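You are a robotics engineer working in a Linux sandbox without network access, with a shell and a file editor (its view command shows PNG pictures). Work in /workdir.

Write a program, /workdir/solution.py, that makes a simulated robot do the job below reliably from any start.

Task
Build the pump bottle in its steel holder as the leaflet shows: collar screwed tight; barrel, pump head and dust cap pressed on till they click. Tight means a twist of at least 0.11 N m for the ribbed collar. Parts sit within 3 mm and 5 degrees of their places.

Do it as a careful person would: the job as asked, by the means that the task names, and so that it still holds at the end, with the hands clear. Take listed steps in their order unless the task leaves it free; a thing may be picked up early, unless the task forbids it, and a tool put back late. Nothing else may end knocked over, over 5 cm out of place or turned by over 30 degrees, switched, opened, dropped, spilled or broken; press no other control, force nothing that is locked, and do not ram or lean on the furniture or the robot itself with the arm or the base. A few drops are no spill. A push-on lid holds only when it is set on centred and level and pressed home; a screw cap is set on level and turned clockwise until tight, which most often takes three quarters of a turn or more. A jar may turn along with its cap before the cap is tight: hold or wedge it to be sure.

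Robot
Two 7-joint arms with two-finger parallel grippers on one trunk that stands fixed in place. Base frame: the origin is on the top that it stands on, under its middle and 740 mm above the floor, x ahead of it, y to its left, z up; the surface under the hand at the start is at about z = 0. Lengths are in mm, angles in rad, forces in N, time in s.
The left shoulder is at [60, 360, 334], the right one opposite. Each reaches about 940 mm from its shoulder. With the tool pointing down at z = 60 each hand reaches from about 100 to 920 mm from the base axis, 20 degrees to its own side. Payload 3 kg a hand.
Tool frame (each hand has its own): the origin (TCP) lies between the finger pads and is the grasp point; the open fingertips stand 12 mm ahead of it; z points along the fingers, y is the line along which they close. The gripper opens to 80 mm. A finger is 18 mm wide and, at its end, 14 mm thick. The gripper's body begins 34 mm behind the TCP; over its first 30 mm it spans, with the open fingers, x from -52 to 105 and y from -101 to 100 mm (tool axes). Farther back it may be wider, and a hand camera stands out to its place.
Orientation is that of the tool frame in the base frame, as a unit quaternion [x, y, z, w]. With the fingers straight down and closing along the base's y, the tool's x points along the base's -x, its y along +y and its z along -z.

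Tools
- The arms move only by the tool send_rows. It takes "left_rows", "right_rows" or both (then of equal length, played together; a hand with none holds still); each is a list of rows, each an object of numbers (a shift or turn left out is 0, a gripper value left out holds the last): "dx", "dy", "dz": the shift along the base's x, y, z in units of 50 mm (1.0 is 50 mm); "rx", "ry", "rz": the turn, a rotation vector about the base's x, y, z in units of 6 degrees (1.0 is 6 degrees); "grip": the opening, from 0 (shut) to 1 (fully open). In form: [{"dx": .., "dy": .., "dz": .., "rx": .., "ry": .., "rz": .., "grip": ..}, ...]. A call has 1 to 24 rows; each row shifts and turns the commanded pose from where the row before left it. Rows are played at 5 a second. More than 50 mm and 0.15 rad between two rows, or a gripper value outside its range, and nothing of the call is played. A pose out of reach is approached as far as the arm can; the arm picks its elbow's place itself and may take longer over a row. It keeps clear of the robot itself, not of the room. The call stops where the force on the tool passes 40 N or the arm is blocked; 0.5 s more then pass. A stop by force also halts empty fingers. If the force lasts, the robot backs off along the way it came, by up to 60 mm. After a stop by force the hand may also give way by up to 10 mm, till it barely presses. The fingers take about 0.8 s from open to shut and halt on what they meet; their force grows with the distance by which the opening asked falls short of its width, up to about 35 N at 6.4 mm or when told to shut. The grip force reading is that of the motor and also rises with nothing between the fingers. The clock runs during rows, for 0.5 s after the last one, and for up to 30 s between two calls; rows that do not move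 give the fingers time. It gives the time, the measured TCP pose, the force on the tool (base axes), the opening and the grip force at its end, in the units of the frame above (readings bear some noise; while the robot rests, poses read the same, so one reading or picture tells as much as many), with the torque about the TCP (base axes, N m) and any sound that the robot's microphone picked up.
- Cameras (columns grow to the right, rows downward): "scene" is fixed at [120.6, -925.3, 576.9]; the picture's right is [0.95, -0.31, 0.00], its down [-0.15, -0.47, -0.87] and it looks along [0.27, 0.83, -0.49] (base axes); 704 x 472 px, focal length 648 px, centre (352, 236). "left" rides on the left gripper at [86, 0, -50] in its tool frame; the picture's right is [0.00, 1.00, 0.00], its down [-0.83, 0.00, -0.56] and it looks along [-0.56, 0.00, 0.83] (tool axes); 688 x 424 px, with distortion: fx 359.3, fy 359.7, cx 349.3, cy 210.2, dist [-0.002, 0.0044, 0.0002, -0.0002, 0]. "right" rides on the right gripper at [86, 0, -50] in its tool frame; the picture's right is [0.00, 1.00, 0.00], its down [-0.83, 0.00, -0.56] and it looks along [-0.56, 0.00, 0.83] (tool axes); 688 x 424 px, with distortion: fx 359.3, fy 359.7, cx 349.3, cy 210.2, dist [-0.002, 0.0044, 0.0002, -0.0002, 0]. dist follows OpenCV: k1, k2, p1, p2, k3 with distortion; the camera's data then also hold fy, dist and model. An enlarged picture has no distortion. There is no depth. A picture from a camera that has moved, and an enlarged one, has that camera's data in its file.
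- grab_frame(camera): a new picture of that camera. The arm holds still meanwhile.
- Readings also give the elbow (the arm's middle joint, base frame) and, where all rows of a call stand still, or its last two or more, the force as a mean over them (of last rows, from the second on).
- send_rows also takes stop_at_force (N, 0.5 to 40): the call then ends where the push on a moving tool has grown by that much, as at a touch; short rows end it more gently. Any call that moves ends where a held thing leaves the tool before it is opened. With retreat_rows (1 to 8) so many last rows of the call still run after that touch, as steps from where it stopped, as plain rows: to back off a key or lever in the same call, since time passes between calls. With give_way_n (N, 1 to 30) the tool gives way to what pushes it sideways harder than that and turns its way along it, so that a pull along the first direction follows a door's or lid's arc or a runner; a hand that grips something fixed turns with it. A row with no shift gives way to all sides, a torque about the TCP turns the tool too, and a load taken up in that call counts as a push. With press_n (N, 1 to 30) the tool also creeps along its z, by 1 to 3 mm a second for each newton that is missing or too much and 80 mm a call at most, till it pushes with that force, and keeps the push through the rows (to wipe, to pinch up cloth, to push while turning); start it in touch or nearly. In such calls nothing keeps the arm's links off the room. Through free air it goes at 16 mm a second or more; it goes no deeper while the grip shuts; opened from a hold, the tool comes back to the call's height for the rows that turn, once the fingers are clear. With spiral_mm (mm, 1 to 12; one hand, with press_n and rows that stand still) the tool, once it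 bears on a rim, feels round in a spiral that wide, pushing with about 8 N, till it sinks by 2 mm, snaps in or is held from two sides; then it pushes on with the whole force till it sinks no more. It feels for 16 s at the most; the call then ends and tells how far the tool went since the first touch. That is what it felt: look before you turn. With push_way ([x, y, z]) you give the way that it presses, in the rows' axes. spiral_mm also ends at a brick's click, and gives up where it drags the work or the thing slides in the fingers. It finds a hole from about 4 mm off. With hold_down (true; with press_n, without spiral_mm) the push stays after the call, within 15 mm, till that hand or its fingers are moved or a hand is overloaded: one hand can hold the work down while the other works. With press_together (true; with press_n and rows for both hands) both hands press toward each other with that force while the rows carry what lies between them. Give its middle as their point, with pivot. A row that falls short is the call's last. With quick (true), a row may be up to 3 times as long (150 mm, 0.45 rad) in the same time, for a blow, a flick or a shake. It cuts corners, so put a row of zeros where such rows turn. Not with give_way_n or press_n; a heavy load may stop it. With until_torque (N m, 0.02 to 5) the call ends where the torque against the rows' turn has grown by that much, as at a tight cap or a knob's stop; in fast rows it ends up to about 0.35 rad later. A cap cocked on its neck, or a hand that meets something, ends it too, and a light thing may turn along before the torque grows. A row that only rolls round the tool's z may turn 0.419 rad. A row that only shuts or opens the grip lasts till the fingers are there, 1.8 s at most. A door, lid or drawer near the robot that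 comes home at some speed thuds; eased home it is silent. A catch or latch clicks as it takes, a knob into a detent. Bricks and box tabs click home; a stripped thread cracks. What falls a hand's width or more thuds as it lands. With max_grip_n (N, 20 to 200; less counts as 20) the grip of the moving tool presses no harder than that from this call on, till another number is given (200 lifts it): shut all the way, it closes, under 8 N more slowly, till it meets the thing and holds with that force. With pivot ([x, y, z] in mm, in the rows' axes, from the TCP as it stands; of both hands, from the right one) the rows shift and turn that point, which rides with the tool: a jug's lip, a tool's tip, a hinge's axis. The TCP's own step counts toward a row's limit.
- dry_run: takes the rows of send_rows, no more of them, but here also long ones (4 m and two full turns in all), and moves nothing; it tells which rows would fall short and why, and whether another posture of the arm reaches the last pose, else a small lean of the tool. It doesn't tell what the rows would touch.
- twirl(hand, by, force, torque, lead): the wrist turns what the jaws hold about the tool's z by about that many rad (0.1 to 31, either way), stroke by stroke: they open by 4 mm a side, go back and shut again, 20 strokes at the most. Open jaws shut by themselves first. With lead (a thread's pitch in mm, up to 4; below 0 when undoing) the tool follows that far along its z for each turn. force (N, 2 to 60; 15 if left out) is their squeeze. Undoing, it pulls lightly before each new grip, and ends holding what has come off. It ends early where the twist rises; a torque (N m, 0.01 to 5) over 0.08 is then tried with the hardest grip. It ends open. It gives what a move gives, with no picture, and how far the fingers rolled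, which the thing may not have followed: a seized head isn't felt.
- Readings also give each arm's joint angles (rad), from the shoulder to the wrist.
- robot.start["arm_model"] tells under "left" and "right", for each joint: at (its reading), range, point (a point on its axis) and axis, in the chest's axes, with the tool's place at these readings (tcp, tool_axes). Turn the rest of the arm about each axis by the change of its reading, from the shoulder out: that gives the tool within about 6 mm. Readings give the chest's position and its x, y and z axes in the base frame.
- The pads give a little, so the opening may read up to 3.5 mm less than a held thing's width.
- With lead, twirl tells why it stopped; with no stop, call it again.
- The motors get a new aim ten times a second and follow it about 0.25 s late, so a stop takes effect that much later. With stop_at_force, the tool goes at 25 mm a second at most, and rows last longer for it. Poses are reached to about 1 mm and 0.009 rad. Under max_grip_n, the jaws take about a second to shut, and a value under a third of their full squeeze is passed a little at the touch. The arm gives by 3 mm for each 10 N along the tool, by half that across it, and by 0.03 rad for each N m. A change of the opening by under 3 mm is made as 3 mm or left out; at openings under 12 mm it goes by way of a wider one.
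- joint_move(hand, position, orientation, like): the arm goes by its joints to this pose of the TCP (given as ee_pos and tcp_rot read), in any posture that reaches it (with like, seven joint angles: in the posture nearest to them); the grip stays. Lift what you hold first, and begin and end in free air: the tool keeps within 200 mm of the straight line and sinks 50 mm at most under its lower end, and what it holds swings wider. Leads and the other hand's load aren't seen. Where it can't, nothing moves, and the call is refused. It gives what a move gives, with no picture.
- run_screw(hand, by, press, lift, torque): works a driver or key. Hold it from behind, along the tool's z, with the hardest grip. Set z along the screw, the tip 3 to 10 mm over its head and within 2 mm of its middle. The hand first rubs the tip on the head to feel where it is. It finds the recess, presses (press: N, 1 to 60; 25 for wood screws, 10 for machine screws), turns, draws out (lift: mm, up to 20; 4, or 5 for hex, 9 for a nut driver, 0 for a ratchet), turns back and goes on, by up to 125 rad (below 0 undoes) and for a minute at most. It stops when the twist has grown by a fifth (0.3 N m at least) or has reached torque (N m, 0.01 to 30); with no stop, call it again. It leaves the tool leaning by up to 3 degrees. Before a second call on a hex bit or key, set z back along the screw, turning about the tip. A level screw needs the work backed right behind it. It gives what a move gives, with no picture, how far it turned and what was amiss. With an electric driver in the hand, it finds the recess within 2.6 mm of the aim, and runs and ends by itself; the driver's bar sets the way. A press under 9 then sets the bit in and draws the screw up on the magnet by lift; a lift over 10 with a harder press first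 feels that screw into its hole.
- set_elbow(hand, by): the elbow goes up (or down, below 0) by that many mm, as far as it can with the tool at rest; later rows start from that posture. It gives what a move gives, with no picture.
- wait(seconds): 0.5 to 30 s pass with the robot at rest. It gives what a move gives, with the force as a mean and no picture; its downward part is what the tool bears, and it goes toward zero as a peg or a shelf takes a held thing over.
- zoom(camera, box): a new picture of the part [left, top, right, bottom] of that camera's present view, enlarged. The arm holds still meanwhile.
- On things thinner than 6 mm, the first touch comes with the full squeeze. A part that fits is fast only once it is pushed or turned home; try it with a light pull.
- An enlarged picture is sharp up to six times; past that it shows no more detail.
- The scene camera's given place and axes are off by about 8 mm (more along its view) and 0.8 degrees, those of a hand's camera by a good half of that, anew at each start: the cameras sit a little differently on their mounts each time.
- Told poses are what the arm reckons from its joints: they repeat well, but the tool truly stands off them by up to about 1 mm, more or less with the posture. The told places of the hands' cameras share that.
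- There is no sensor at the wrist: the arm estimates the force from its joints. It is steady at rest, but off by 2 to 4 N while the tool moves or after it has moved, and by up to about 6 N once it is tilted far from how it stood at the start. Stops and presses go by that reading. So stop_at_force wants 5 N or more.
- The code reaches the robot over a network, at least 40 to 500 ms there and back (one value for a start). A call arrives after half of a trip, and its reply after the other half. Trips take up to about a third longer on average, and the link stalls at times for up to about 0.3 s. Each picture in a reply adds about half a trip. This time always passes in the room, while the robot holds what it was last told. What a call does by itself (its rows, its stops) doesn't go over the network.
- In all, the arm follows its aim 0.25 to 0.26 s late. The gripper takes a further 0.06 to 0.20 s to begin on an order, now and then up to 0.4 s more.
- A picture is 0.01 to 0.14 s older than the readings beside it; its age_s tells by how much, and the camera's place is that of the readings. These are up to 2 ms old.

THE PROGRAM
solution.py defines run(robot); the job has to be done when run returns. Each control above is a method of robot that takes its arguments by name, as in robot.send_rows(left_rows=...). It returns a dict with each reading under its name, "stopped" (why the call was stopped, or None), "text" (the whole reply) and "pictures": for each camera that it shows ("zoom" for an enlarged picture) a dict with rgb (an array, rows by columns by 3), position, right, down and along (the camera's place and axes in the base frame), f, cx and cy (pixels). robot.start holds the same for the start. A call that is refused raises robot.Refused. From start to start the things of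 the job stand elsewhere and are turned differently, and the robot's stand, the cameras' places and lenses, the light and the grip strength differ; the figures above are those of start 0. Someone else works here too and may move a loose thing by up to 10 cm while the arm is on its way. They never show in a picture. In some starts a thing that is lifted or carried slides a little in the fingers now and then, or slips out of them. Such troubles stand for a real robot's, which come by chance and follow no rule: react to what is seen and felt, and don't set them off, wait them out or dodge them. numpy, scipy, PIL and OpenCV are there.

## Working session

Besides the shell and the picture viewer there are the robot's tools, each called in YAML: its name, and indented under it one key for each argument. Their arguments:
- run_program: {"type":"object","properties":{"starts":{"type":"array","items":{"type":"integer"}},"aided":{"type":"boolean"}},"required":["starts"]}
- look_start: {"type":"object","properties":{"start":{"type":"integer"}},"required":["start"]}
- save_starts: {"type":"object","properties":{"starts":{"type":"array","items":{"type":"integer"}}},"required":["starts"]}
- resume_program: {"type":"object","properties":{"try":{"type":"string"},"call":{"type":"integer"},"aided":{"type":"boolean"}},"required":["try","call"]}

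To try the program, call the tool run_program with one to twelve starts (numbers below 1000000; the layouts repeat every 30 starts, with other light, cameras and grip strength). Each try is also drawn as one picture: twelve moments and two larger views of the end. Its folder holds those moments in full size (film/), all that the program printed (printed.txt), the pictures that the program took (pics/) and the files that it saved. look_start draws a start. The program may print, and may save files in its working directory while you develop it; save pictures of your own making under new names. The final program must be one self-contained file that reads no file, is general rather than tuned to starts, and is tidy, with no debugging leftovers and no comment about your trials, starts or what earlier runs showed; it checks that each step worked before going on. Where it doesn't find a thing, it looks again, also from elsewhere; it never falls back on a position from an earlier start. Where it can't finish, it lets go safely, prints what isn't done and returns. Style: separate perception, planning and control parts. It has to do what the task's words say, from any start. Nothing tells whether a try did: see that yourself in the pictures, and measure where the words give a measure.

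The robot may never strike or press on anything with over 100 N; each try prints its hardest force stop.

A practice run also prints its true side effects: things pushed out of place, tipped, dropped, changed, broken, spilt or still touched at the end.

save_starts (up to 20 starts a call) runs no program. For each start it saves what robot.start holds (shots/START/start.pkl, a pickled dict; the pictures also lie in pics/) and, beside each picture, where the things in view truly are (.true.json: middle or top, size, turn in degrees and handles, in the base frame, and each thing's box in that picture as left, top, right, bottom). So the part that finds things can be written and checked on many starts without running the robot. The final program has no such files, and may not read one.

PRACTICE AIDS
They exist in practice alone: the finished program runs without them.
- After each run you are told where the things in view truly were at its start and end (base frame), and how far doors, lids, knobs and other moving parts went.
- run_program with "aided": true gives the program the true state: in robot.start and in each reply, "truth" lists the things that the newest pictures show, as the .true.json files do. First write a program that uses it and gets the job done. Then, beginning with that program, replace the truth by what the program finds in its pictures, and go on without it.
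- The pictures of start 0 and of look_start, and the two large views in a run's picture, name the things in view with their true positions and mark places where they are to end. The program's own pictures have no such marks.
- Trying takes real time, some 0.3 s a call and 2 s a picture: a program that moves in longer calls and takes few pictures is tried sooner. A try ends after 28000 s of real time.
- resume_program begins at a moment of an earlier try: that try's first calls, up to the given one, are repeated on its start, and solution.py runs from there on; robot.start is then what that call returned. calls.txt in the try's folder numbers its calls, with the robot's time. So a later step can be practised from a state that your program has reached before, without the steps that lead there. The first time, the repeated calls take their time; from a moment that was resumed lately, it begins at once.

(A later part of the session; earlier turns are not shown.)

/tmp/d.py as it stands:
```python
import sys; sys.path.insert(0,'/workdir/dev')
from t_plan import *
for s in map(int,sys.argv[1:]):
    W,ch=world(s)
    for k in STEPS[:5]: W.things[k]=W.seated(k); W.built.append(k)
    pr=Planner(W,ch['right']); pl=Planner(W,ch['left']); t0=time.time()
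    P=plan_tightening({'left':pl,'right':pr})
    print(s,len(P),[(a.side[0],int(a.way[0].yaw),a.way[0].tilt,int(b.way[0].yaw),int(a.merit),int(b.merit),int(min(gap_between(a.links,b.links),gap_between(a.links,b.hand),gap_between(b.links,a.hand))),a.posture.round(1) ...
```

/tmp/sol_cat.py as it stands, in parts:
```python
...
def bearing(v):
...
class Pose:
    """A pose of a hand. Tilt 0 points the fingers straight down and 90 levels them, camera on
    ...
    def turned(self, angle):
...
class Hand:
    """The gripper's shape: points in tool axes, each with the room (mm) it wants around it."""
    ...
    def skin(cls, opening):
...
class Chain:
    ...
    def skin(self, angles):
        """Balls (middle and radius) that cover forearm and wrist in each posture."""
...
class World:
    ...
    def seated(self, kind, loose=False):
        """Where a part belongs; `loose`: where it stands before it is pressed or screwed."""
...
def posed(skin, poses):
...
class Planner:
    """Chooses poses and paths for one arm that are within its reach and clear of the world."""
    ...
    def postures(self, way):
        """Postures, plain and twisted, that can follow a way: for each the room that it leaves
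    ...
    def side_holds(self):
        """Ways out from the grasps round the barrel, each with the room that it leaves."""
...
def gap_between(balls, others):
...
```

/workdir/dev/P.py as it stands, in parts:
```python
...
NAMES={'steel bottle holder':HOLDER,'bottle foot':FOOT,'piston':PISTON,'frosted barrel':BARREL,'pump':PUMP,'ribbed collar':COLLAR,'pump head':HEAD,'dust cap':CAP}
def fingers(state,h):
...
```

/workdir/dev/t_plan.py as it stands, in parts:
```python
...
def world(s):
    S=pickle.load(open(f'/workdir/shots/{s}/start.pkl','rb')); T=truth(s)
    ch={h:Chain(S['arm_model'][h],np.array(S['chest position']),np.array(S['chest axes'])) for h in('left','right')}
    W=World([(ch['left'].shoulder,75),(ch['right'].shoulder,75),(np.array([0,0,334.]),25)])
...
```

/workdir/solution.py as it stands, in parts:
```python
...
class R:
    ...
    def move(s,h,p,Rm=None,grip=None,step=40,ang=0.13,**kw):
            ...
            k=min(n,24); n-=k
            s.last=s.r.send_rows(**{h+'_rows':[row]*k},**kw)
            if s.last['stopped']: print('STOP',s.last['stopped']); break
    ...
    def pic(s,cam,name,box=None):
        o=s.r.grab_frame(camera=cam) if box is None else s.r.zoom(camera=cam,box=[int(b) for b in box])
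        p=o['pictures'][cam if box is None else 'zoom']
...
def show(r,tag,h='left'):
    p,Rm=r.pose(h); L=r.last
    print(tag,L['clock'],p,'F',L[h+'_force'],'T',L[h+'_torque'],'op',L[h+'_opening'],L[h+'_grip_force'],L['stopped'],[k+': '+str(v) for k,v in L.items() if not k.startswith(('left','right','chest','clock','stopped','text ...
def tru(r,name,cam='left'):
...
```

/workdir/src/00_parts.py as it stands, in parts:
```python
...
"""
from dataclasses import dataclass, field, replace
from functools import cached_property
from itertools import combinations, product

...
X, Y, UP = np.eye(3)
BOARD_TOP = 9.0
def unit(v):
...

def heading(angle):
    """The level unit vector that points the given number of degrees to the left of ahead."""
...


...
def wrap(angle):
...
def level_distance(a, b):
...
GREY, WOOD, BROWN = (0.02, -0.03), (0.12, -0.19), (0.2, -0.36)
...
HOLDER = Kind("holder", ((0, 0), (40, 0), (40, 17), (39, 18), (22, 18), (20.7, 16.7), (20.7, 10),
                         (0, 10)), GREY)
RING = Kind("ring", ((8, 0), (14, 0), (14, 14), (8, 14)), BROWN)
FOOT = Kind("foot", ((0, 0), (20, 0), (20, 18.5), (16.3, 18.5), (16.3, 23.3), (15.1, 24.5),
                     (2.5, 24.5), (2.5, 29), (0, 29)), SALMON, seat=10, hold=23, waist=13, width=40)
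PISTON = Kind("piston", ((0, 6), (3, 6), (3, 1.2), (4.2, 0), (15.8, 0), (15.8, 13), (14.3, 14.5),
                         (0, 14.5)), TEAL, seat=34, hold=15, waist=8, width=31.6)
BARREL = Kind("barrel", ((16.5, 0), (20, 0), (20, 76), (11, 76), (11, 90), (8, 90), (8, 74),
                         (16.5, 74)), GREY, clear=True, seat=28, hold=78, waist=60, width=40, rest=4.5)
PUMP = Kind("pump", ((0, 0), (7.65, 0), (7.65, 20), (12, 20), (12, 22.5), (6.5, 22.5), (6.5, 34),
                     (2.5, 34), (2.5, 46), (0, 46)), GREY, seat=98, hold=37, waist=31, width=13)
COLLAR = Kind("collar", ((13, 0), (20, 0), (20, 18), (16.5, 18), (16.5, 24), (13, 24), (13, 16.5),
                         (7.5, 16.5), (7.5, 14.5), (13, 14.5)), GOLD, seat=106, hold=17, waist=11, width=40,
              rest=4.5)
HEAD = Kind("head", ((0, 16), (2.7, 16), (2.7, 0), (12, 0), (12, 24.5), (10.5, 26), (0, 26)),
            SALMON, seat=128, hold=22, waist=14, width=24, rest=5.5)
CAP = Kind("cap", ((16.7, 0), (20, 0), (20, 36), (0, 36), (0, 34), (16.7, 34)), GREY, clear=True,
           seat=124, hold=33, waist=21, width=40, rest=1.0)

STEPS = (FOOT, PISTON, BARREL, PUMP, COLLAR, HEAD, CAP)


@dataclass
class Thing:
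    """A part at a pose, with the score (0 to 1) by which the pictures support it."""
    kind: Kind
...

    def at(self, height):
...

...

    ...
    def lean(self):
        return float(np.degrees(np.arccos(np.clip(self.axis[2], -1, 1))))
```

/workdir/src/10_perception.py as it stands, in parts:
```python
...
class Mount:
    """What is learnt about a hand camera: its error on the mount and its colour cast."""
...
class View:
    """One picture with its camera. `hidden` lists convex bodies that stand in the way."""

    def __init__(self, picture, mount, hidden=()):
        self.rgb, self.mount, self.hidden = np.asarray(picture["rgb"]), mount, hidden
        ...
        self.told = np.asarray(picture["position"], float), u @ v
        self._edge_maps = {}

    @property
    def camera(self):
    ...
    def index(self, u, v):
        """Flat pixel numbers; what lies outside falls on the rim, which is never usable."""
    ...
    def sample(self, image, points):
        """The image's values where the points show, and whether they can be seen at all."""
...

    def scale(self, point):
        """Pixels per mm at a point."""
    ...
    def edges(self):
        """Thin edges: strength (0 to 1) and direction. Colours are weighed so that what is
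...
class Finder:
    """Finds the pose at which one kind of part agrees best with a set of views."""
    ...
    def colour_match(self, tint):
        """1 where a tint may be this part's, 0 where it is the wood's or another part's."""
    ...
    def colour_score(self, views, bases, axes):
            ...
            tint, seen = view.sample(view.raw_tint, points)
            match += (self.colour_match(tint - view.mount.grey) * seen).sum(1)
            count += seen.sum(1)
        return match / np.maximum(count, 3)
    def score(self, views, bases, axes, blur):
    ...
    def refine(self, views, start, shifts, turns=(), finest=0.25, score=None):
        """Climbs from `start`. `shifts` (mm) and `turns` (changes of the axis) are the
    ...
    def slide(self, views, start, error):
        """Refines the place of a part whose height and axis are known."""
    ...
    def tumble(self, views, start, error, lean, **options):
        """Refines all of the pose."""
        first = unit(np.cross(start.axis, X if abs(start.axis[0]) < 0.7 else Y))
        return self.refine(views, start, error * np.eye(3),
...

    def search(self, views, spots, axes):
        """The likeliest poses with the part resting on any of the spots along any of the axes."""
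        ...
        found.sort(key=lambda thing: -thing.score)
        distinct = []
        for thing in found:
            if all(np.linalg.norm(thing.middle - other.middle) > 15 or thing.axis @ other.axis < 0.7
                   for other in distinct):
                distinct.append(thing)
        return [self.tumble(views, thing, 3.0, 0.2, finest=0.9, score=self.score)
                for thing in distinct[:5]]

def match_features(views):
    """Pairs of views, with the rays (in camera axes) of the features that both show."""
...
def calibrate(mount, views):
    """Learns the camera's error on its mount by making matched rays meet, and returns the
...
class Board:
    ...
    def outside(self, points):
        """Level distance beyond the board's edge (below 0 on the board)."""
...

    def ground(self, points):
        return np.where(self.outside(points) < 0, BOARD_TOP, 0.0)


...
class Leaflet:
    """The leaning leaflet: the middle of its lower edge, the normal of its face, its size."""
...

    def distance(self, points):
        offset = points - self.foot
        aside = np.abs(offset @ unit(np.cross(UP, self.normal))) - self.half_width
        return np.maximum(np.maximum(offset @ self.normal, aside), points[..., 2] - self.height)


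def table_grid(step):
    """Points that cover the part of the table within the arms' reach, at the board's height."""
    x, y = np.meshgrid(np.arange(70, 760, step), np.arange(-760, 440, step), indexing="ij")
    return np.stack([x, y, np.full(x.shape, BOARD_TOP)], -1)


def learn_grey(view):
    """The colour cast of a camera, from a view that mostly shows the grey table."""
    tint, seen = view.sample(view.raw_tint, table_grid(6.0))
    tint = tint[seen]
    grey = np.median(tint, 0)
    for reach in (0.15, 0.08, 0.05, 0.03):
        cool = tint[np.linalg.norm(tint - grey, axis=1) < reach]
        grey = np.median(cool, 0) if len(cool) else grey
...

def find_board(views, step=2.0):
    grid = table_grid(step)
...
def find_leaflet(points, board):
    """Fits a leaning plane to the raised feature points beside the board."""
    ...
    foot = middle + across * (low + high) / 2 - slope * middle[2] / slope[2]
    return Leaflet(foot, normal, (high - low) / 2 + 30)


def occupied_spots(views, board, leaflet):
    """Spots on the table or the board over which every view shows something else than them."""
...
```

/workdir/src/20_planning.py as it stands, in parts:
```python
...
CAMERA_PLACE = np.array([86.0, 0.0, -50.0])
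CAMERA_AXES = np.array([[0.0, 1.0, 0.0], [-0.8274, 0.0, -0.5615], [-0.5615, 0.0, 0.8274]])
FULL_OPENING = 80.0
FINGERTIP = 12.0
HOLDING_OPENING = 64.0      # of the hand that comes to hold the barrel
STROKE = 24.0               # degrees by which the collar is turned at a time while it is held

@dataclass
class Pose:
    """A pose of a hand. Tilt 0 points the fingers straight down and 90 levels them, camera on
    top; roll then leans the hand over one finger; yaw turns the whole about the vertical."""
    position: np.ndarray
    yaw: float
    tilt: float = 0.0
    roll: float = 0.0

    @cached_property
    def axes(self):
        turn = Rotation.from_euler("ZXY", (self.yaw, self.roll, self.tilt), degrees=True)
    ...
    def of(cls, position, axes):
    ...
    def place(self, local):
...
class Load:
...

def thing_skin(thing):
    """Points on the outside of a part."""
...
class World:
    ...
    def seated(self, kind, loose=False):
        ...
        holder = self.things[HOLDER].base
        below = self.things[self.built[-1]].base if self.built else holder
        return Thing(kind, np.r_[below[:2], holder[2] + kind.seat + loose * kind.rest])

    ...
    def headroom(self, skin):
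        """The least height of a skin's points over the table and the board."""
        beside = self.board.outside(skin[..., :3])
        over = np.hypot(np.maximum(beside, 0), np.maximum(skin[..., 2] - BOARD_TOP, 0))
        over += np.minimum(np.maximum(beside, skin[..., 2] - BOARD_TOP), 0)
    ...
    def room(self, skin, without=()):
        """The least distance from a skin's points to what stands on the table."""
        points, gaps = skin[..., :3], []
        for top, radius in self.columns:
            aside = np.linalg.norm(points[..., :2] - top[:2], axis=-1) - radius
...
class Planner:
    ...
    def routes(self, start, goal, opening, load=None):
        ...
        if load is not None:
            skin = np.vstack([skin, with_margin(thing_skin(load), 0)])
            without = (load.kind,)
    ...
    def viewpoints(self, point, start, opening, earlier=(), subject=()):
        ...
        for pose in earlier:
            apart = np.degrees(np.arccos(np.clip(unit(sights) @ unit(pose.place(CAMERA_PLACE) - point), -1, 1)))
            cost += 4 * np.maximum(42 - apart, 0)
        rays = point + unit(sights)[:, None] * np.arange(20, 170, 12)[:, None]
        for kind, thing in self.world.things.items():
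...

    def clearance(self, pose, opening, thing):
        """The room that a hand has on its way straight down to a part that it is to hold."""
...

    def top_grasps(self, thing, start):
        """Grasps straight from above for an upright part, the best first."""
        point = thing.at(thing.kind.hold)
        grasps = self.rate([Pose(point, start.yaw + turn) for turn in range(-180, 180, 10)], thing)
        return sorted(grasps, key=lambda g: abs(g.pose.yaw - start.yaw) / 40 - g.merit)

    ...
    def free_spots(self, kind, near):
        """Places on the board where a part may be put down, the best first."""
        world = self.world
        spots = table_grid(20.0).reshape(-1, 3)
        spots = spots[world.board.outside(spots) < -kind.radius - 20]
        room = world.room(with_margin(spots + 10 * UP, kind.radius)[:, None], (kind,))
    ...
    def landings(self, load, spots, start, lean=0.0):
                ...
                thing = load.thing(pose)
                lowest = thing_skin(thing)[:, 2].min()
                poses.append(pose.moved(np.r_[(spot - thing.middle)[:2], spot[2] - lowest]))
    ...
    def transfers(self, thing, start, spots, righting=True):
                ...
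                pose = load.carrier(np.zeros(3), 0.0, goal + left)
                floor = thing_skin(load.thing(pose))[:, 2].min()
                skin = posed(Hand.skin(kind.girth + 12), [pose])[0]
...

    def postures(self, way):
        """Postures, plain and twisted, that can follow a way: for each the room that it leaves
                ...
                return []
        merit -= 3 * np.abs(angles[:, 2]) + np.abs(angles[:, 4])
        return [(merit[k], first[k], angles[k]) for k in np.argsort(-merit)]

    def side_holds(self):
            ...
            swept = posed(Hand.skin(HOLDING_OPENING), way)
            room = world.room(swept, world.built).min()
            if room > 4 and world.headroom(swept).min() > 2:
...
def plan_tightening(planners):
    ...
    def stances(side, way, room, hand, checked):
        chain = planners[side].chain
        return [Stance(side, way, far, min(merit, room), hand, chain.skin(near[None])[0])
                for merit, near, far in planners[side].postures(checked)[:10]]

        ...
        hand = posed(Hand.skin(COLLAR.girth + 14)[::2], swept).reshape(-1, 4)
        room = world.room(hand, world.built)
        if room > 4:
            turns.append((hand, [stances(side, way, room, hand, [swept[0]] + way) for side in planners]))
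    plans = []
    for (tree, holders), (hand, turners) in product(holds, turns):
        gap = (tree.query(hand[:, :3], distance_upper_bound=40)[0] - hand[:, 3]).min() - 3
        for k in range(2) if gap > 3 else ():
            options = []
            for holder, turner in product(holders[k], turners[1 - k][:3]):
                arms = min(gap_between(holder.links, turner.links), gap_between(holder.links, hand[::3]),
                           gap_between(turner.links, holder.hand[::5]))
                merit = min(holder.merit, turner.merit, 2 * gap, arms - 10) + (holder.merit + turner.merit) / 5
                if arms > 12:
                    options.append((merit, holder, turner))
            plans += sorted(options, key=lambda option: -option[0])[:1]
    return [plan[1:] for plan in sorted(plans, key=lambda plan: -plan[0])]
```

```bash
cd /workdir/dev; cat > /tmp/d2.py <<'E'
import sys; sys.path.insert(0,'/workdir/dev')
from t_plan import *
for s in(16,17):
    W,ch=world(s)
    for k in STEPS[:5]: W.things[k]=W.seated(k); W.built.append(k)
    pr=Planner(W,ch['right']); pl=Planner(W,ch['left'])
    for way,room in pr.side_holds():
        back=bearing(way[1].position-way[0].position)
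        if back>20 or back<-150: continue
        po=pr.postures(way)
        hand=posed(Hand.skin(64),way[:1])[0]; tree=cKDTree(hand[:,:3]); g=[]
        for yaw in np.arange(-180,180,15)+12:
            pose=Pose(W.things[COLLAR].at(20),yaw); h=posed(Hand.skin(54)[::2],[pose.turned(-24*s) for s in(1,.5,0)]).reshape(-1,4)
            gap=(tree.query(h[:,:3])[0]-h[:,3]).min()-3; tp=pl.postures([pose.turned(-24),pose])
            if gap>3 and tp and po:
                tl=ch['left'].skin(tp[0][1][None])[0]
                r=[(int(gap_between(L,tl)),int(gap_between(L,h)),int(gap_between(tl,hand)),int(m)) for m,L in[(m,ch['right'].skin(a[None])[0]) for m,a,b in po]]
                k=np.argmax([min(x[:3]) for x in r]); g.append((int(yaw),int(gap),k,r[k],r[0]))
        print(s,int(back),way[0].tilt,int(room),len(po),g)
E
python /tmp/d2.py
```

```text
16 0 -70 27 35 [(-168, 10, np.int64(34), (104, 27, 111, 1), (-24, -21, 111, 19)), (12, 6, np.int64(31), (68, 29, 111, 13), (-22, -21, 111, 19))]
16 15 -70 29 35 [(-153, 10, np.int64(29), (38, 23, 103, 13), (-62, -32, 103, 19)), (27, 6, np.int64(30), (40, 24, 106, 13), (-49, -32, 106, 19))]
16 -45 -70 4 22 [(-33, 6, np.int64(0), (105, 48, 150, 12), (105, 48, 150, 12)), (147, 10, np.int64(0), (103, 6, 149, 12), (103, 6, 149, 12))]
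16 -29 -70 24 29 [(-18, 6, np.int64(22), (97, 48, 136, 13), (55, 4, 136, 18)), (162, 10, np.int64(26), (167, 29, 134, 3), (52, 4, 134, 18))]
16 -15 -70 27 34 [(-3, 6, np.int64(29), (90, 42, 123, 13), (18, -8, 123, 19)), (177, 10, np.int64(33), (137, 28, 122, 1), (15, -8, 122, 19))]
17 0 -70 26 35 [(-168, 10, np.int64(34), (112, 27, 114, 1), (-14, -33, 114, 19)), (12, 6, np.int64(31), (83, 25, 116, 14), (-9, -33, 116, 19))]
17 15 -70 25 35 [(-153, 10, np.int64(28), (37, 21, 105, 14), (-58, -50, 105, 19)), (27, 6, np.int64(29), (41, 18, 107, 14), (-51, -50, 107, 19))]
17 -74 -70 14 0 []
17 -15 -70 25 34 [(-3, 6, np.int64(30), (103, 38, 127, 13), (30, -14, 127, 19)), (177, 10, np.int64(33), (146, 27, 126, 1), (27, -14, 126, 19))]
```

```bash
cd /workdir; python - <<'E'
p='/workdir/src/20_planning.py'; s=open(p).read()
s=s.replace("""        return [(merit[k], first[k], angles[k]) for k in np.argsort(-merit)]
""","""        distinct = []
        for k in np.argsort(-merit):
            if all(np.abs(first[k] - first[other]).max() > 0.3 for other in distinct):
                distinct.append(k)
        return [(merit[k], first[k], angles[k]) for k in distinct]
""").replace("planners[side].postures(checked)[:10]]","planners[side].postures(checked)]")
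open(p,'w').write(s)
E
cd dev; python /tmp/d.py 16 17 13 6 20; cat >> /tmp/d2.py <<'E'
    pose=Pose(W.things[COLLAR].at(20),-21)
    print([len(pl.postures([pose.turned(-24),pose,pose.moved(100*UP),pose.moved(200*UP)][:k])) for k in(2,3,4)], W.room(posed(Hand.skin(54),[pose]),W.built))
E
python /tmp/d2.py | grep '^\['
```

```text
16 2 [('r', -165, -70, -153, 13, 11, 23, [-1.3, 1.1, 2.0, 2.5, 0.1, 2.1, -1.9])] 2
17 8 [('r', -180, -70, -168, 14, 19, 25, [-1.2, 1.2, 1.9, 2.4, 0.1, 1.9, -1.7])] 3
13 8 [('r', 150, -70, 162, 14, 19, 25, [-1.8, 1.2, 1.9, 2.4, 0.1, 1.9, -1.7])] 3
6 7 [('r', 135, -70, -33, 18, 19, 27, [0.1, -0.7, -0.0, 2.7, 0.9, 1.9, -2.3])] 4
20 12 [('r', 150, -70, 162, 16, 19, 26, [1.5, -1.4, -1.2, 2.6, 0.1, 1.6, -1.6])] 4
[7, 7, 7] [-7.74]
[7, 7, 7] [50.68]
```

```bash
cd /workdir; python - <<'E'
p='/workdir/src/00_parts.py'; s=open(p).read()
s=s.replace('''    @cached_property
    def drums(self):''','''    def depth(self, axes):
        """How far its lowest point lies under its base when it points along each of the axes."""
        r, h = np.array(self.profile).T
        return (r * np.hypot(axes[..., :1], axes[..., 1:2]) - h * axes[..., 2:]).max(-1)

    @cached_property
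    def drums(self):''')
s+='''
    def distance(self, points):
        """From the part's outside to the points; below 0 within it."""
        offset = points - self.base
        along = offset @ self.axis
        aside = np.sqrt(np.maximum((offset ** 2).sum(-1) - along ** 2, 0))
        gaps = [(aside - max(r, 5.0), np.maximum(low - along, along - high))
                for r, low, high in self.kind.drums]
        return np.min([np.hypot(np.maximum(a, 0), np.maximum(b, 0)) + np.minimum(np.maximum(a, b), 0)
                       for a, b in gaps], 0)

    def skin(self):
        """Points on the part's outside."""
        first = square_to(self.axis)
        angles = np.radians(np.arange(0, 360, 22.5))[:, None]
        ring = np.cos(angles) * first + np.sin(angles) * np.cross(self.axis, first)
        return np.vstack([self.at(h) + r * ring for r, low, high in self.kind.drums
                          for h in np.linspace(low, high, int((high - low) / 10) + 2)])
'''
s=s.replace('''def heading(angle):''','''def square_to(axis):
    return unit(np.cross(axis, X if abs(axis[0]) < 0.7 else Y))


def angle_between(a, b):
    return np.degrees(np.arccos(np.clip(unit(a) @ unit(b), -1, 1)))


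def heading(angle):''')
s=s.replace("return float(np.degrees(np.arccos(np.clip(self.axis[2], -1, 1))))","return float(angle_between(self.axis, UP))")
open(p,'w').write(s)

p='/workdir/src/20_planning.py'; s=open(p).read()
a=s.index("def thing_skin("); b=s.index("@dataclass\nclass World:")
s=s[:a]+s[b:]
import re
s=re.sub(r"thing_distance\(thing, ","thing.distance(",s)
s=s.replace("thing_skin(load)","load.skin()").replace("lowest = thing_skin(thing)[:, 2].min()","lowest = thing.base[2] - kind.depth(thing.axis)").replace("thing_skin(load.thing(pose))[:, 2].min()","-kind.depth(load.thing(pose).axis)")
s=s.replace('''@dataclass
class Load:
    """A held part, in the axes of the tool."""
    kind: Kind
    base: np.ndarray
    axis: np.ndarray
''','''class Load(Thing):
    """A held part, in the axes of the tool."""
''')
s=s.replace("""            apart = np.degrees(np.arccos(np.clip(unit(sights) @ unit(pose.place(CAMERA_PLACE) - point), -1, 1)))
            cost += 4 * np.maximum(42 - apart, 0)
""","""            cost += 4 * np.maximum(42 - angle_between(sights, pose.place(CAMERA_PLACE) - point), 0)
""")
s=s.replace("    def clearance(self, pose, opening, thing):","    def clearance(self, pose, opening, thing):")
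a=s.index("    plans = []\n    for (tree, holders)")
s=s[:a]+'''    plans = []
    for (tree, holders), (hand, turners) in product(holds, turns):
        gap = (tree.query(hand[:, :3], distance_upper_bound=40)[0] - hand[:, 3]).min() - 3
        for k in range(2) if gap > 3 else ():
            options = []
            for holder, turner in product(holders[k], turners[1 - k][:3]):
                arms = min(gap_between(holder.links, turner.links), gap_between(holder.links, hand[::3]),
                           gap_between(turner.links, holder.hand[::5]))
                merit = holder.merit + turner.merit + min(gap, 10) / 2 + min(arms, 30) / 3
                if arms > 10:
                    options.append((merit + 3 * (turner.side == "left"), holder, turner))
            plans += sorted(options, key=lambda option: -option[0])[:1]
    return [plan[1:] for plan in sorted(plans, key=lambda plan: -plan[0])]
'''
s=s.replace("Stance(side, way, far, min(merit, room), hand,","Stance(side, way, far, merit + min(room, 15), hand,")
s=s.replace("merit -= 3 * np.abs(angles[:, 2]) + np.abs(angles[:, 4])","merit -= 8 * np.abs(angles[:, 2]) + np.abs(angles[:, 4])")
open(p,'w').write(s)

p='/workdir/src/10_perception.py'; s=open(p).read()
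s=s.replace("first = unit(np.cross(start.axis, X if abs(start.axis[0]) < 0.7 else Y))","first = square_to(start.axis)")
a=s.index("    def search(self"); b=s.index("def match_features(")
s=s[:a]+'''    def search(self, views, spots, axes, levels):
        """The likeliest poses with the part resting on any of the spots along any of the axes.
        `levels` gives the lowest and the highest ground under a part at each place."""
        kind, found = self.kind, []

        def resting(views, bases, axes, blur):
            low, high = levels(bases + kind.height / 2 * axes, kind.radius)
            lowest = bases[:, 2] - kind.depth(axes)
            astray = np.maximum(np.maximum(low - lowest, lowest - high) - 1.5, 0)
            return self.score(views, bases, axes, blur) * np.exp(-(astray / 4) ** 2)

        for axis in axes:
            bases = spots + kind.depth(axis) * UP - kind.height / 2 * axis * (1, 1, 0)
            values = self.score(views, bases, np.tile(axis, (len(bases), 1)), 2.2)
            for _ in range(3):
                k = values.argmax()
                found.append(Thing(kind, bases[k], axis, values[k]))
                values[np.linalg.norm(bases - bases[k], axis=1) < 25] = -1
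        distinct = []
        for thing in sorted(found, key=lambda thing: -thing.score):
            if thing.score > 0 and all(np.linalg.norm(thing.middle - other.middle) > 15
                                       or thing.axis @ other.axis < 0.7 for other in distinct):
                distinct.append(thing)
        return [self.tumble(views, thing, 3.0, 0.2, finest=0.9, score=resting)
                for thing in distinct[:3 if len(axes) == 1 else 6]]


'''+s[b:]
s=s.replace('''@dataclass
class Board:''','''def calibrate_on(mount, views, finder, thing):
    """Learns the camera's error on its mount from an upright part on the board, which all the
    views must show at one place. Returns that part."""
    def misses(x):
        mount.shift, mount.turn = x[:3], x[3:6] / 400
        result = [(x[:6] - first) / 3]
        for view, sighting, weights in sightings:
            centre, axes = view.camera
            result.append(weights @ (axes @ (np.r_[x[6:], BOARD_TOP] - centre) - sighting))
        return np.concatenate(result)

    first = np.r_[mount.shift, 400 * mount.turn]
    for error in (5.0, 1.5):
        sightings = []
        for view in views:
            centre, axes = view.camera
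            ray, scale = unit(thing.base - centre), view.scale(thing.base)
            frame = np.array([square_to(ray), np.cross(ray, square_to(ray)), ray])
            seen = finder.refine([view], thing, error * frame * [[1], [1], [1.5]], finest=0.2)
            distance = np.linalg.norm(seen.base - centre)
            noise = 0.1 + distance / 1000 + np.array([0.15, 0.15, distance / 120]) / scale
            if seen.score > 0.15 and view.sample(view.rgb, thing.skin())[1].mean() > 0.8:
                sightings.append((view, axes @ (seen.base - centre), frame @ axes.T / noise[:, None]))
        x = least_squares(misses, np.r_[mount.shift, 400 * mount.turn, thing.base[:2]], loss="soft_l1").x
        misses(x)
        thing = Thing(thing.kind, np.r_[x[6:], BOARD_TOP])
    return finder.slide(views[-3:], thing, 0.5)


@dataclass
class Board:''')
s=s.replace('''    def ground(self, points):
        return np.where(self.outside(points) < 0, BOARD_TOP, 0.0)
''','''    def levels(self, points, reach, holder=None):
        """The lowest and the highest ground within `reach` of each point."""
        beyond = self.outside(points)
        low, high = (np.where(beyond < limit, BOARD_TOP, 0.0) for limit in (-reach, reach))
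        if holder is not None:
            near = np.linalg.norm((points - holder.base)[..., :2], axis=-1) < HOLDER.radius + reach
            high = np.where(near, holder.base[2] + HOLDER.height, high)
        return low, high
''')
s=s.replace("(high - low) / 2 + 30)","(high - low) / 2 + 55)")
a=s.index("def occupied_spots(")
s=s[:a]+'''def occupied_spots(views, board, leaflet, holder=None):
    """Spots on the table, the board or the holder over which the views show something else."""
    grid = table_grid(4.0).reshape(-1, 3)
    grid[:, 2] = board.levels(grid, 0.0, holder)[1]
    if leaflet is not None:
        grid = grid[leaflet.distance(grid + 12 * UP) > 0]
    probes = grid + 8 * UP
    odd, count = np.zeros((2, len(grid)))
    for view in views:
        centre = view.camera[0]
        edge = board.outside(probes + (probes - centre) * (8 / (centre[2] - probes[:, 2:])))
        tint, seen = view.sample(view.tint, probes)
        busy, _ = view.sample(cv2.blur(view.edges[0].astype(np.float32), (25, 25)), probes)
        wood, grey = (np.linalg.norm(tint - t, axis=1) < 0.045 for t in (WOOD, (0, 0)))
        odd += seen & np.where(edge < -4, ~wood, np.where(edge < 4, ~wood & ~grey,
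                                                          ~grey | (busy > 0.02)))
        count += seen
    return grid[(odd > 0.6 * count) & (count >= min(2, len(views)))]


def overlap(a, b):
    """Whether two poses claim the same room."""
    return any(one.distance(other.at(np.linspace(0.15, 0.85, 8)[:, None] * other.kind.height)).min()
               < 0.3 * other.kind.footing for one, other in ((a, b), (b, a)))


def find_candidates(finder, views, spots, levels, known):
    """The poses that a part may have on the spots, clear of the known parts, the likeliest first."""
    kind, axes = finder.kind, [[UP]]
    for thing in known:
        spots = spots[thing.distance(spots + 8 * UP) > 0]
    if len(spots):
        spots = spots[finder.colour_score(views, spots, np.tile(0.4 * UP, (len(spots), 1))) > 0.3]
    if kind in STEPS:
        axes += [[-UP], [heading(angle) for angle in range(0, 360, 20)]]
    found = [thing for group in axes if len(spots) for thing in finder.search(views, spots, group, levels)]
    found = [thing for thing in found
             if thing.score > 0.06 and not any(overlap(thing, other) for other in known)]
    return sorted(found, key=lambda thing: -thing.score * (1.25 if thing.lean < 10 else 1.0))
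'''
open(p,'w').write(s)
E
cat > dev/t_survey.py <<'E'
from P import *
FD={k:Finder(k) for k in (HOLDER,FOOT,PISTON,COLLAR,HEAD,RING,PUMP,BARREL,CAP)}
for f in sorted(glob.glob('/workdir/runs/024*/survey.pkl')):
    if len(sys.argv)>1 and f.split('start')[1][:2] not in sys.argv[1:]: continue
    d=pickle.load(open(f,'rb')); T={t['name']:t for v in d for t in v['truth']}
    t0=time.time(); m=Mount(); V=[View(v['pic'],m,fingers(v['state'],'left')) for v in d]
    m.grey=learn_grey(V[0]); pts=calibrate(m,V); B=find_board(V); L=find_leaflet(pts,B); s0=m.shift.copy()
    spots=occupied_spots(V,B,L); spots=spots[B.outside(spots)<15]
    H=find_candidates(FD[HOLDER],V,spots,B.levels,[])[0]; H=calibrate_on(m,V,FD[HOLDER],H); t1=time.time()
    spots=occupied_spots(V,B,L,H); spots=spots[B.outside(spots)<15]; th=[H]
    s=f[23:26]+str(s0)+str(m.shift)+' %d '%len(spots)
    for k in list(FD)[1:]:
        c=find_candidates(FD[k],V,spots,lambda p,r:B.levels(p,r,H),th)
        if not c: s+='| %s NONE '%k.name; continue
        t=c[0]; th.append(t)
        n=[n for n,kk in NAMES.items() if kk is k]
        e=np.linalg.norm(t.middle-T[n[0]]['centre']) if n else 0
        far=[x.score for x in c if np.linalg.norm(x.middle-t.middle)>20]
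        s+='| %s %.2f/%.2f e%.1f l%d%s '%(t.kind.name[:2],t.score,max(far+[0]),e,t.lean,' y%d'%wrap(bearing(t.axis)-T[n[0]]['yaw']) if t.kind is BARREL and t.lean>45 else '')
    print(s.replace('0.','.'),'%.0f %.0f s'%(t1-t0,time.time()-t1),flush=True)
E
cd dev; (OMP_NUM_THREADS=1 python t_survey.py 30 32 33 35 37 39 > /tmp/a.txt 2>&1 & OMP_NUM_THREADS=1 python t_survey.py 41 43 48 50 55 56 > /tmp/b.txt 2>&1; wait); cat /tmp/a.txt /tmp/b.txt
```

```text
30/[ 1.75  7.13 -1.98][ 1.45  7.53 -3.27] 2883 | fo .42/.13 e.2 l1 | pi .48/.00 e1.0 l2 | co .24/.10 e.3 l1 | he .45/.00 e.9 l1 | ri .20/.00 e.0 l4 | pu .38/.15 e.5 l3 | ba .24/.18 e1.1 l91 y1 | ca .22/.12 e1.2 l0  4 12 s
32/[6.53 .43 3.45][5.89 2.02 .86] 2668 | fo .38/.14 e.2 l1 | pi .49/.00 e.8 l26 | co .23/.11 e.6 l2 | he .44/.00 e1.3 l2 | ri .20/.00 e.0 l3 | pu .42/.15 e.7 l3 | ba .17/.14 e.4 l92 y7 | ca .26/.00 e1.3 l1  4 11 s
33/[-1.18 -3.46 11.44][-1.42 -2.42  9.88] 2992 | fo .40/.12 e.8 l0 | pi .46/.00 e1.7 l4 | co .19/.11 e1.6 l1 | he .47/.00 e2.2 l2 | ri .24/.00 e.0 l1 | pu .37/.17 e.8 l1 | ba .24/.17 e1.0 l89 y-2 | ca .19/.12 e.9 l2  4 12 s
35/[-.99  3.75  .21][-.51  4.   -.95] 2636 | fo .38/.12 e.3 l2 | pi .45/.00 e.8 l3 | co .16/.09 e.6 l2 | he .43/.00 e1.9 l2 | ri .18/.00 e.0 l25 | pu .38/.12 e.7 l4 | ba .19/.10 e.9 l89 y1 | ca .20/.12 e1.6 l2  4 13 s
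37/[-1.16  4.15 -3.02][-2.78  5.28 -5.31] 2604 | fo .38/.12 e2.3 l0 | piston NONE | co .23/.09 e2.4 l0 | he .45/.00 e2.0 l1 | ri .21/.00 e.0 l4 | pu .40/.14 e2.3 l3 | ba .18/.13 e125.6 l88 y-179 | ca .25/.13 e2.2 l1  5 11 s
39/[-.91  .83  5.45][-.2   1.31  5.15] 3169 | fo .40/.13 e1.6 l0 | pi .45/.00 e1.3 l2 | co .25/.09 e1.1 l0 | he .44/.00 e.9 l2 | ri .24/.00 e.0 l3 | pu .39/.18 e1.7 l4 | ba .20/.17 e1.6 l90 y1 | ca .22/.00 e1.9 l2  5 13 s
41/[-2.56 -1.95 -1.42][-1.99 -1.76 -1.97] 2656 | fo .37/.15 e1.4 l0 | pi .47/.00 e1.2 l4 | co .20/.10 e1.1 l5 | he .45/.00 e3.0 l1 | ri .19/.00 e.0 l2 | pu .37/.14 e1.2 l0 | ba .17/.07 e3.7 l90 y1 | ca .22/.12 e1.4 l1  5 11 s
43/[-1.75 -5.45 -4.12][-2.41 -4.05 -5.04] 2533 | fo .36/.13 e1.3 l2 | pi .46/.00 e2.1 l6 | co .22/.10 e2.3 l1 | he .45/.00 e3.0 l2 | ri .18/.00 e.0 l2 | pu .36/.14 e1.9 l4 | ba .20/.14 e.8 l90 y13 | ca .17/.00 e1.0 l3  5 11 s
48/[-2.14  2.06  6.85][-1.63  2.79  5.03] 2609 | fo .40/.15 e.9 l0 | pi .32/.00 e2.1 l18 | co .22/.11 e.4 l1 | he .45/.00 e2.7 l1 | ri .19/.00 e.0 l4 | pu .38/.16 e.6 l2 | ba .20/.19 e1.9 l91 y3 | ca .19/.12 e.8 l2  4 12 s
50/[-5.4   2.35  4.87][-5.71  2.98  3.09] 2708 | fo .34/.11 e.7 l1 | pi .42/.00 e1.3 l7 | co .21/.09 e.7 l4 | he .43/.00 e1.8 l2 | ri .20/.00 e.0 l3 | pu .33/.18 e.2 l4 | ba .19/.12 e2.0 l91 y-19 | ca .20/.13 e1.1 l2  5 12 s
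55/[-2.13 -.55  .44][-1.52 -.05 -.27] 3267 | fo .39/.14 e1.4 l1 | pi .47/.00 e.5 l29 | co .17/.11 e1.0 l2 | he .47/.00 e1.5 l3 | ri .25/.00 e.0 l2 | pu .40/.16 e1.4 l2 | ba .21/.19 e1.7 l91 y11 | ca .26/.20 e413.2 l94  5 13 s
56/[-2.44 -3.21 -3.62][-2.35 -2.8  -4.78] 2808 | fo .39/.15 e.8 l0 | pi .44/.00 e1.0 l4 | co .16/.11 e1.0 l1 | he .43/.00 e2.3 l4 | ri .21/.00 e.0 l1 | pu .38/.13 e.3 l3 | ba .17/.12 e2.1 l91 y0 | ca .19/.15 e1.1 l2  5 13 s
```

```bash
cd /workdir; python - <<'E'
p='/workdir/src/10_perception.py'; s=open(p).read()
s=s.replace('''        self._edge_maps = {}

''','''        self.board, self._edge_maps = None, {}

''',1)
s=s.replace('''    def scale(self, point):''','''    def behind(self, points):
        """Where the lines of sight through the points meet the level of the board."""
        centre = self.camera[0]
        return centre + (points - centre) * (centre[2] - BOARD_TOP) / np.maximum(centre[2] - points[..., 2:], 1)

    def scale(self, point):''')
s=s.replace('''            match += (self.colour_match(tint - view.mount.grey) * seen).sum(1)
''','''            worth = seen
            if self.kind.tint == GREY and view.board is not None:
                worth = seen * np.where(view.board.outside(view.behind(points)) < -3, 1.0, 0.2)
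            match += (self.colour_match(tint - view.mount.grey) * worth).sum(1)
''')
s=s.replace('''        centre = view.camera[0]
        edge = board.outside(probes + (probes - centre) * (8 / (centre[2] - probes[:, 2:])))
''','''        edge = board.outside(view.behind(probes))
''')
s=s.replace("def find_candidates(finder, views, spots, levels, known):","def find_candidates(finder, views, spots, levels, known, least_colour):").replace("(len(spots), 1))) > 0.3]","(len(spots), 1))) > least_colour]")
s=s.replace("def __init__(self, picture, mount, hidden=()):","def __init__(self, picture, mount, hidden=(), board=None):").replace("self.board, self._edge_maps = None, {}","self.board, self._edge_maps = board, {}")
open(p,'w').write(s)
p='/workdir/dev/t_survey.py'; s=open(p).read()
s=s.replace("; spots=spots[B.outside(spots)<15]","").replace("B.levels,[])","B.levels,[],.3)").replace("H),th)","H),th,.3)").replace("    spots=occupied_spots(V,B,L)\n","    for v in V: v.board=B\n    spots=occupied_spots(V,B,L)\n")
open(p,'w').write(s)
E
cat > src/30_control.py <<'E'


# ======================================================================================
# Control
# ======================================================================================

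STILL = {"dz": 0.0}
PARKING = {"left": Pose(np.array([430.0, 380.0, 420.0]), 10.0),
           "right": Pose(np.array([400.0, -750.0, 400.0]), -45.0)}


class Setback(Exception):
    """A move or a check went wrong; after a new look the step can be tried again."""


class Link:
    """The robot, and its newest readings."""

    def __init__(self, robot):
        self.robot, self.readings = robot, dict(robot.start)

    def call(self, name, **arguments):
        try:
            reply = getattr(self.robot, name)(**arguments)
        except self.robot.Refused as refusal:
            raise Setback(f"{name} was refused: {refusal}") from refusal
        if "clock" in reply:
            self.readings.update(reply)
        return reply


class Arm:
    """One arm with its hand and its camera."""

    def __init__(self, link, side, planner):
        self.link, self.side, self.planner = link, side, planner
        self.mount, self.calibrated = Mount(), False
        self.load = None

    def read(self, name):
        return np.array(self.link.readings[f"{self.side}_{name}"], float)

    @property
    def pose(self):
        return Pose.of(self.read("ee_pos"), Rotation.from_quat(self.read("tcp_rot")).as_matrix())

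    @property
    def opening(self):
        return float(self.read("opening"))

    def rows(self, way, step, angle):
        """Rows that lead from where the hand is through the poses of a way."""
        rows, here = [], self.pose
        here = replace(here, yaw=way[0].yaw + wrap(here.yaw - way[0].yaw))
        for goal in way:
            for pose in here.toward(goal, step, angle):
                turn = Rotation.from_matrix(pose.axes @ here.axes.T).as_rotvec(degrees=True)
                values = np.r_[(pose.position - here.position) / 50, turn / 6].tolist()
                rows.append(dict(zip(("dx", "dy", "dz", "rx", "ry", "rz"), values)))
                here = pose
        return rows

    def play(self, rows, **options):
        """Plays rows until they end or something stops them, and gives the last reply."""
        for first in range(0, len(rows), 24):
            reply = self.link.call("send_rows", **{f"{self.side}_rows": rows[first:first + 24]}, **options)
            if reply["stopped"]:
                break
        if self.load is not None and self.opening < self.load.kind.least_width - 5:
            kind, self.load = self.load.kind, None
            raise Setback(f"the {kind.name} has left the fingers")
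        return reply

    def can_follow(self, way):
        rows = self.rows(way, 200, 45)
        return len(rows) <= 24 and "every row is in reach" in self.link.call(
            "dry_run", **{f"{self.side}_rows": rows})["text"]

    def move(self, *way, step=40.0):
        """Goes through free air."""
        stopped = self.play(self.rows(way, step, 8.0))["stopped"]
        if stopped or np.linalg.norm(self.pose.position - way[-1].position) > 8:
            raise Setback(f"the {self.side} hand did not get through: {stopped}")

    def rise(self, height):
        self.move(self.pose.moved(height * UP), step=20)

    def settle(self, pose):
        """Takes out what is left of the arm's error after a move."""
        for _ in range(5):
            if level_distance(self.pose.position, pose.position) < 0.3:
                break
            self.move(pose)

    def travel(self, goal, onward=()):
        """Goes to a pose, from which the poses `onward` must be in reach too, by a free route.
        Tells whether there was one."""
        for lifted, over, end in self.planner.routes(self.pose, goal, self.opening, self.load):
            if self.can_follow([lifted, over, end] + [pose.turned(end.yaw - goal.yaw) for pose in onward]):
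                if lifted.position[2] > self.pose.position[2] + 3:
                    self.move(lifted, step=25)
                self.move(lifted, over, step=40 if self.load is None else 30)
                if end.position[2] < over.position[2] - 1:
                    self.move(end, step=18)
                return True
        return False

    def travel_to_any(self, poses, limit=12):
        for pose in islice(poses, limit):
            if self.travel(pose):
                return pose
        raise Setback(f"the {self.side} hand finds no way")

    def swing(self, pose, posture=None):
        """Goes by the joints to a pose high over the table."""
        if posture is None:
            posture = self.planner.chain.solve([pose])[0][0]
        if self.pose.position[2] < 330:
            lifted = self.pose.at_height(340)
            if not self.can_follow([lifted]):
                inward = unit((self.planner.chain.shoulder - lifted.position) * (1, 1, 0))
                self.rise(80)
                lifted = lifted.moved(100 * inward)
            self.move(lifted, step=25)
        self.link.call("joint_move", hand=self.side, position=pose.position.tolist(), like=posture.tolist(),
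                       orientation=Rotation.from_matrix(pose.axes).as_quat().tolist())
        if np.linalg.norm(self.pose.position - pose.position) > 10:
            raise Setback(f"the {self.side} hand did not get through")

    def park(self):
        if np.linalg.norm(self.pose.position - PARKING[self.side].position) > 20:
            self.swing(PARKING[self.side])

    def feel_toward(self, pose, step=2.0, force=7.0):
        """Moves slowly until it touches something, and tells how far it is then over the pose."""
        for _ in range(3):
            before = self.pose.position
            if not self.play(self.rows([pose], step, 8.0), stop_at_force=force)["stopped"]:
                break
            if np.linalg.norm(self.pose.position - before) < 4:
                break
        return self.pose.position[2] - pose.position[2]

    def press(self, force, rows=6, **options):
        return self.play([STILL] * rows, press_n=force, **options)

    def grip(self, opening):
        self.play([{"grip": min(opening / FULL_OPENING, 1.0)}])

    def release(self, opening):
        self.load = None
        self.grip(opening)

    def view(self, picture):
        pose = self.pose
        hidden = [pose.place(hull) for hull in Hand.finger_hulls(self.opening)]
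        return View(picture, self.mount, hidden, self.planner.world.board)

    def picture(self):
        return self.view(self.link.call("grab_frame", camera=self.side)["pictures"][self.side])

    def close_up(self, point, reach):
        """An enlarged picture of what lies within `reach` of a point."""
        lens = self.link.robot.start["pictures"][self.side]
        size = np.array(lens["rgb"].shape[1::-1])
        local = CAMERA_AXES @ ((point - self.pose.position) @ self.pose.axes - CAMERA_PLACE)
        half = size / size[1] * np.clip(lens["f"] * (reach + 6) / local[2], size[1] / 12, size[1] / 2)
        middle = np.clip(lens["f"] * local[:2] / local[2] + (lens["cx"], lens["cy"]), half, size - half)
        box = np.round(np.r_[middle - half, middle + half]).astype(int).tolist()
        return self.view(self.link.call("zoom", camera=self.side, box=box)["pictures"]["zoom"])


class Watch:
    """Keeps the world up to date by looking."""
    # From where the board is surveyed: offset along it, yaw, tilt and distance.
    VANTAGES = ((150, 0, 15, 400), (-130, 0, 15, 400), (-150, -80, 0, 400), (80, -90, 30, 400),
                (150, -170, 15, 430), (-110, -150, 10, 430))
    # The order in which parts are told apart: the most distinct first.
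    ORDER = (FOOT, PISTON, COLLAR, HEAD, RING, PUMP, BARREL, CAP)

    def __init__(self, world, arms):
        self.world, self.arms = world, arms
        self.finders = {kind: Finder(kind) for kind in (HOLDER, RING) + STEPS}
        self.candidates, self.views = {}, {}

    def find_board(self, arm):
        for y, yaw in ((-170, 0), (-420, -30), (100, 20)):
            arm.swing(Pose(np.array([330.0, y, 480.0]), yaw, 25))
            view = arm.picture()
            if not arm.calibrated:
                arm.mount.grey = learn_grey(view)
            board = find_board([view])
            if board is not None:
                return view, board
        raise Setback("the board is not to be seen")

    def survey(self, thorough=False):
        """Finds the board, the leaflet, the holder and every part that is not yet in place."""
        world, arm = self.world, self.arms["left"]
        self.arms["right"].park()
        arm.release(FULL_OPENING)
        view, board = self.find_board(arm)
        world.board, views = world.board or board, [view]
        for along, yaw, tilt, distance in self.VANTAGES:
            aim = board.middle + along * (1.5 if thorough else 1.0) * board.length
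            if arm.travel(Pose.looking_at(aim, yaw + 20 * thorough, tilt, distance + 40 * thorough)):
                views.append(arm.picture())
        if not arm.calibrated:
            points = calibrate(arm.mount, views)
            world.board = find_board(views) or board
            world.leaflet = find_leaflet(points, world.board)
        for view in views:
            view.board = world.board
        self.find_holder(arm, views)
        self.find_parts(views, thorough)
        if not arm.calibrated:
            self.calibrate(arm, views)

    def find_holder(self, arm, views):
        world = self.world
        spots = occupied_spots(views, world.board, world.leaflet)
        found = find_candidates(self.finders[HOLDER], views, spots, world.board.levels, [], 0.2)
        if not found or found[0].score < 0.15:
            raise Setback("the holder is not to be seen")
        base = np.r_[found[0].base[:2], world.board.levels(found[0].base, 0.0)[0]]
        if HOLDER not in world.things:
            world.things[HOLDER] = Thing(HOLDER, base)
        shift = base - world.things[HOLDER].base
        for thing in world.stack if np.linalg.norm(shift) > 4 else ():
            thing.base = thing.base + shift

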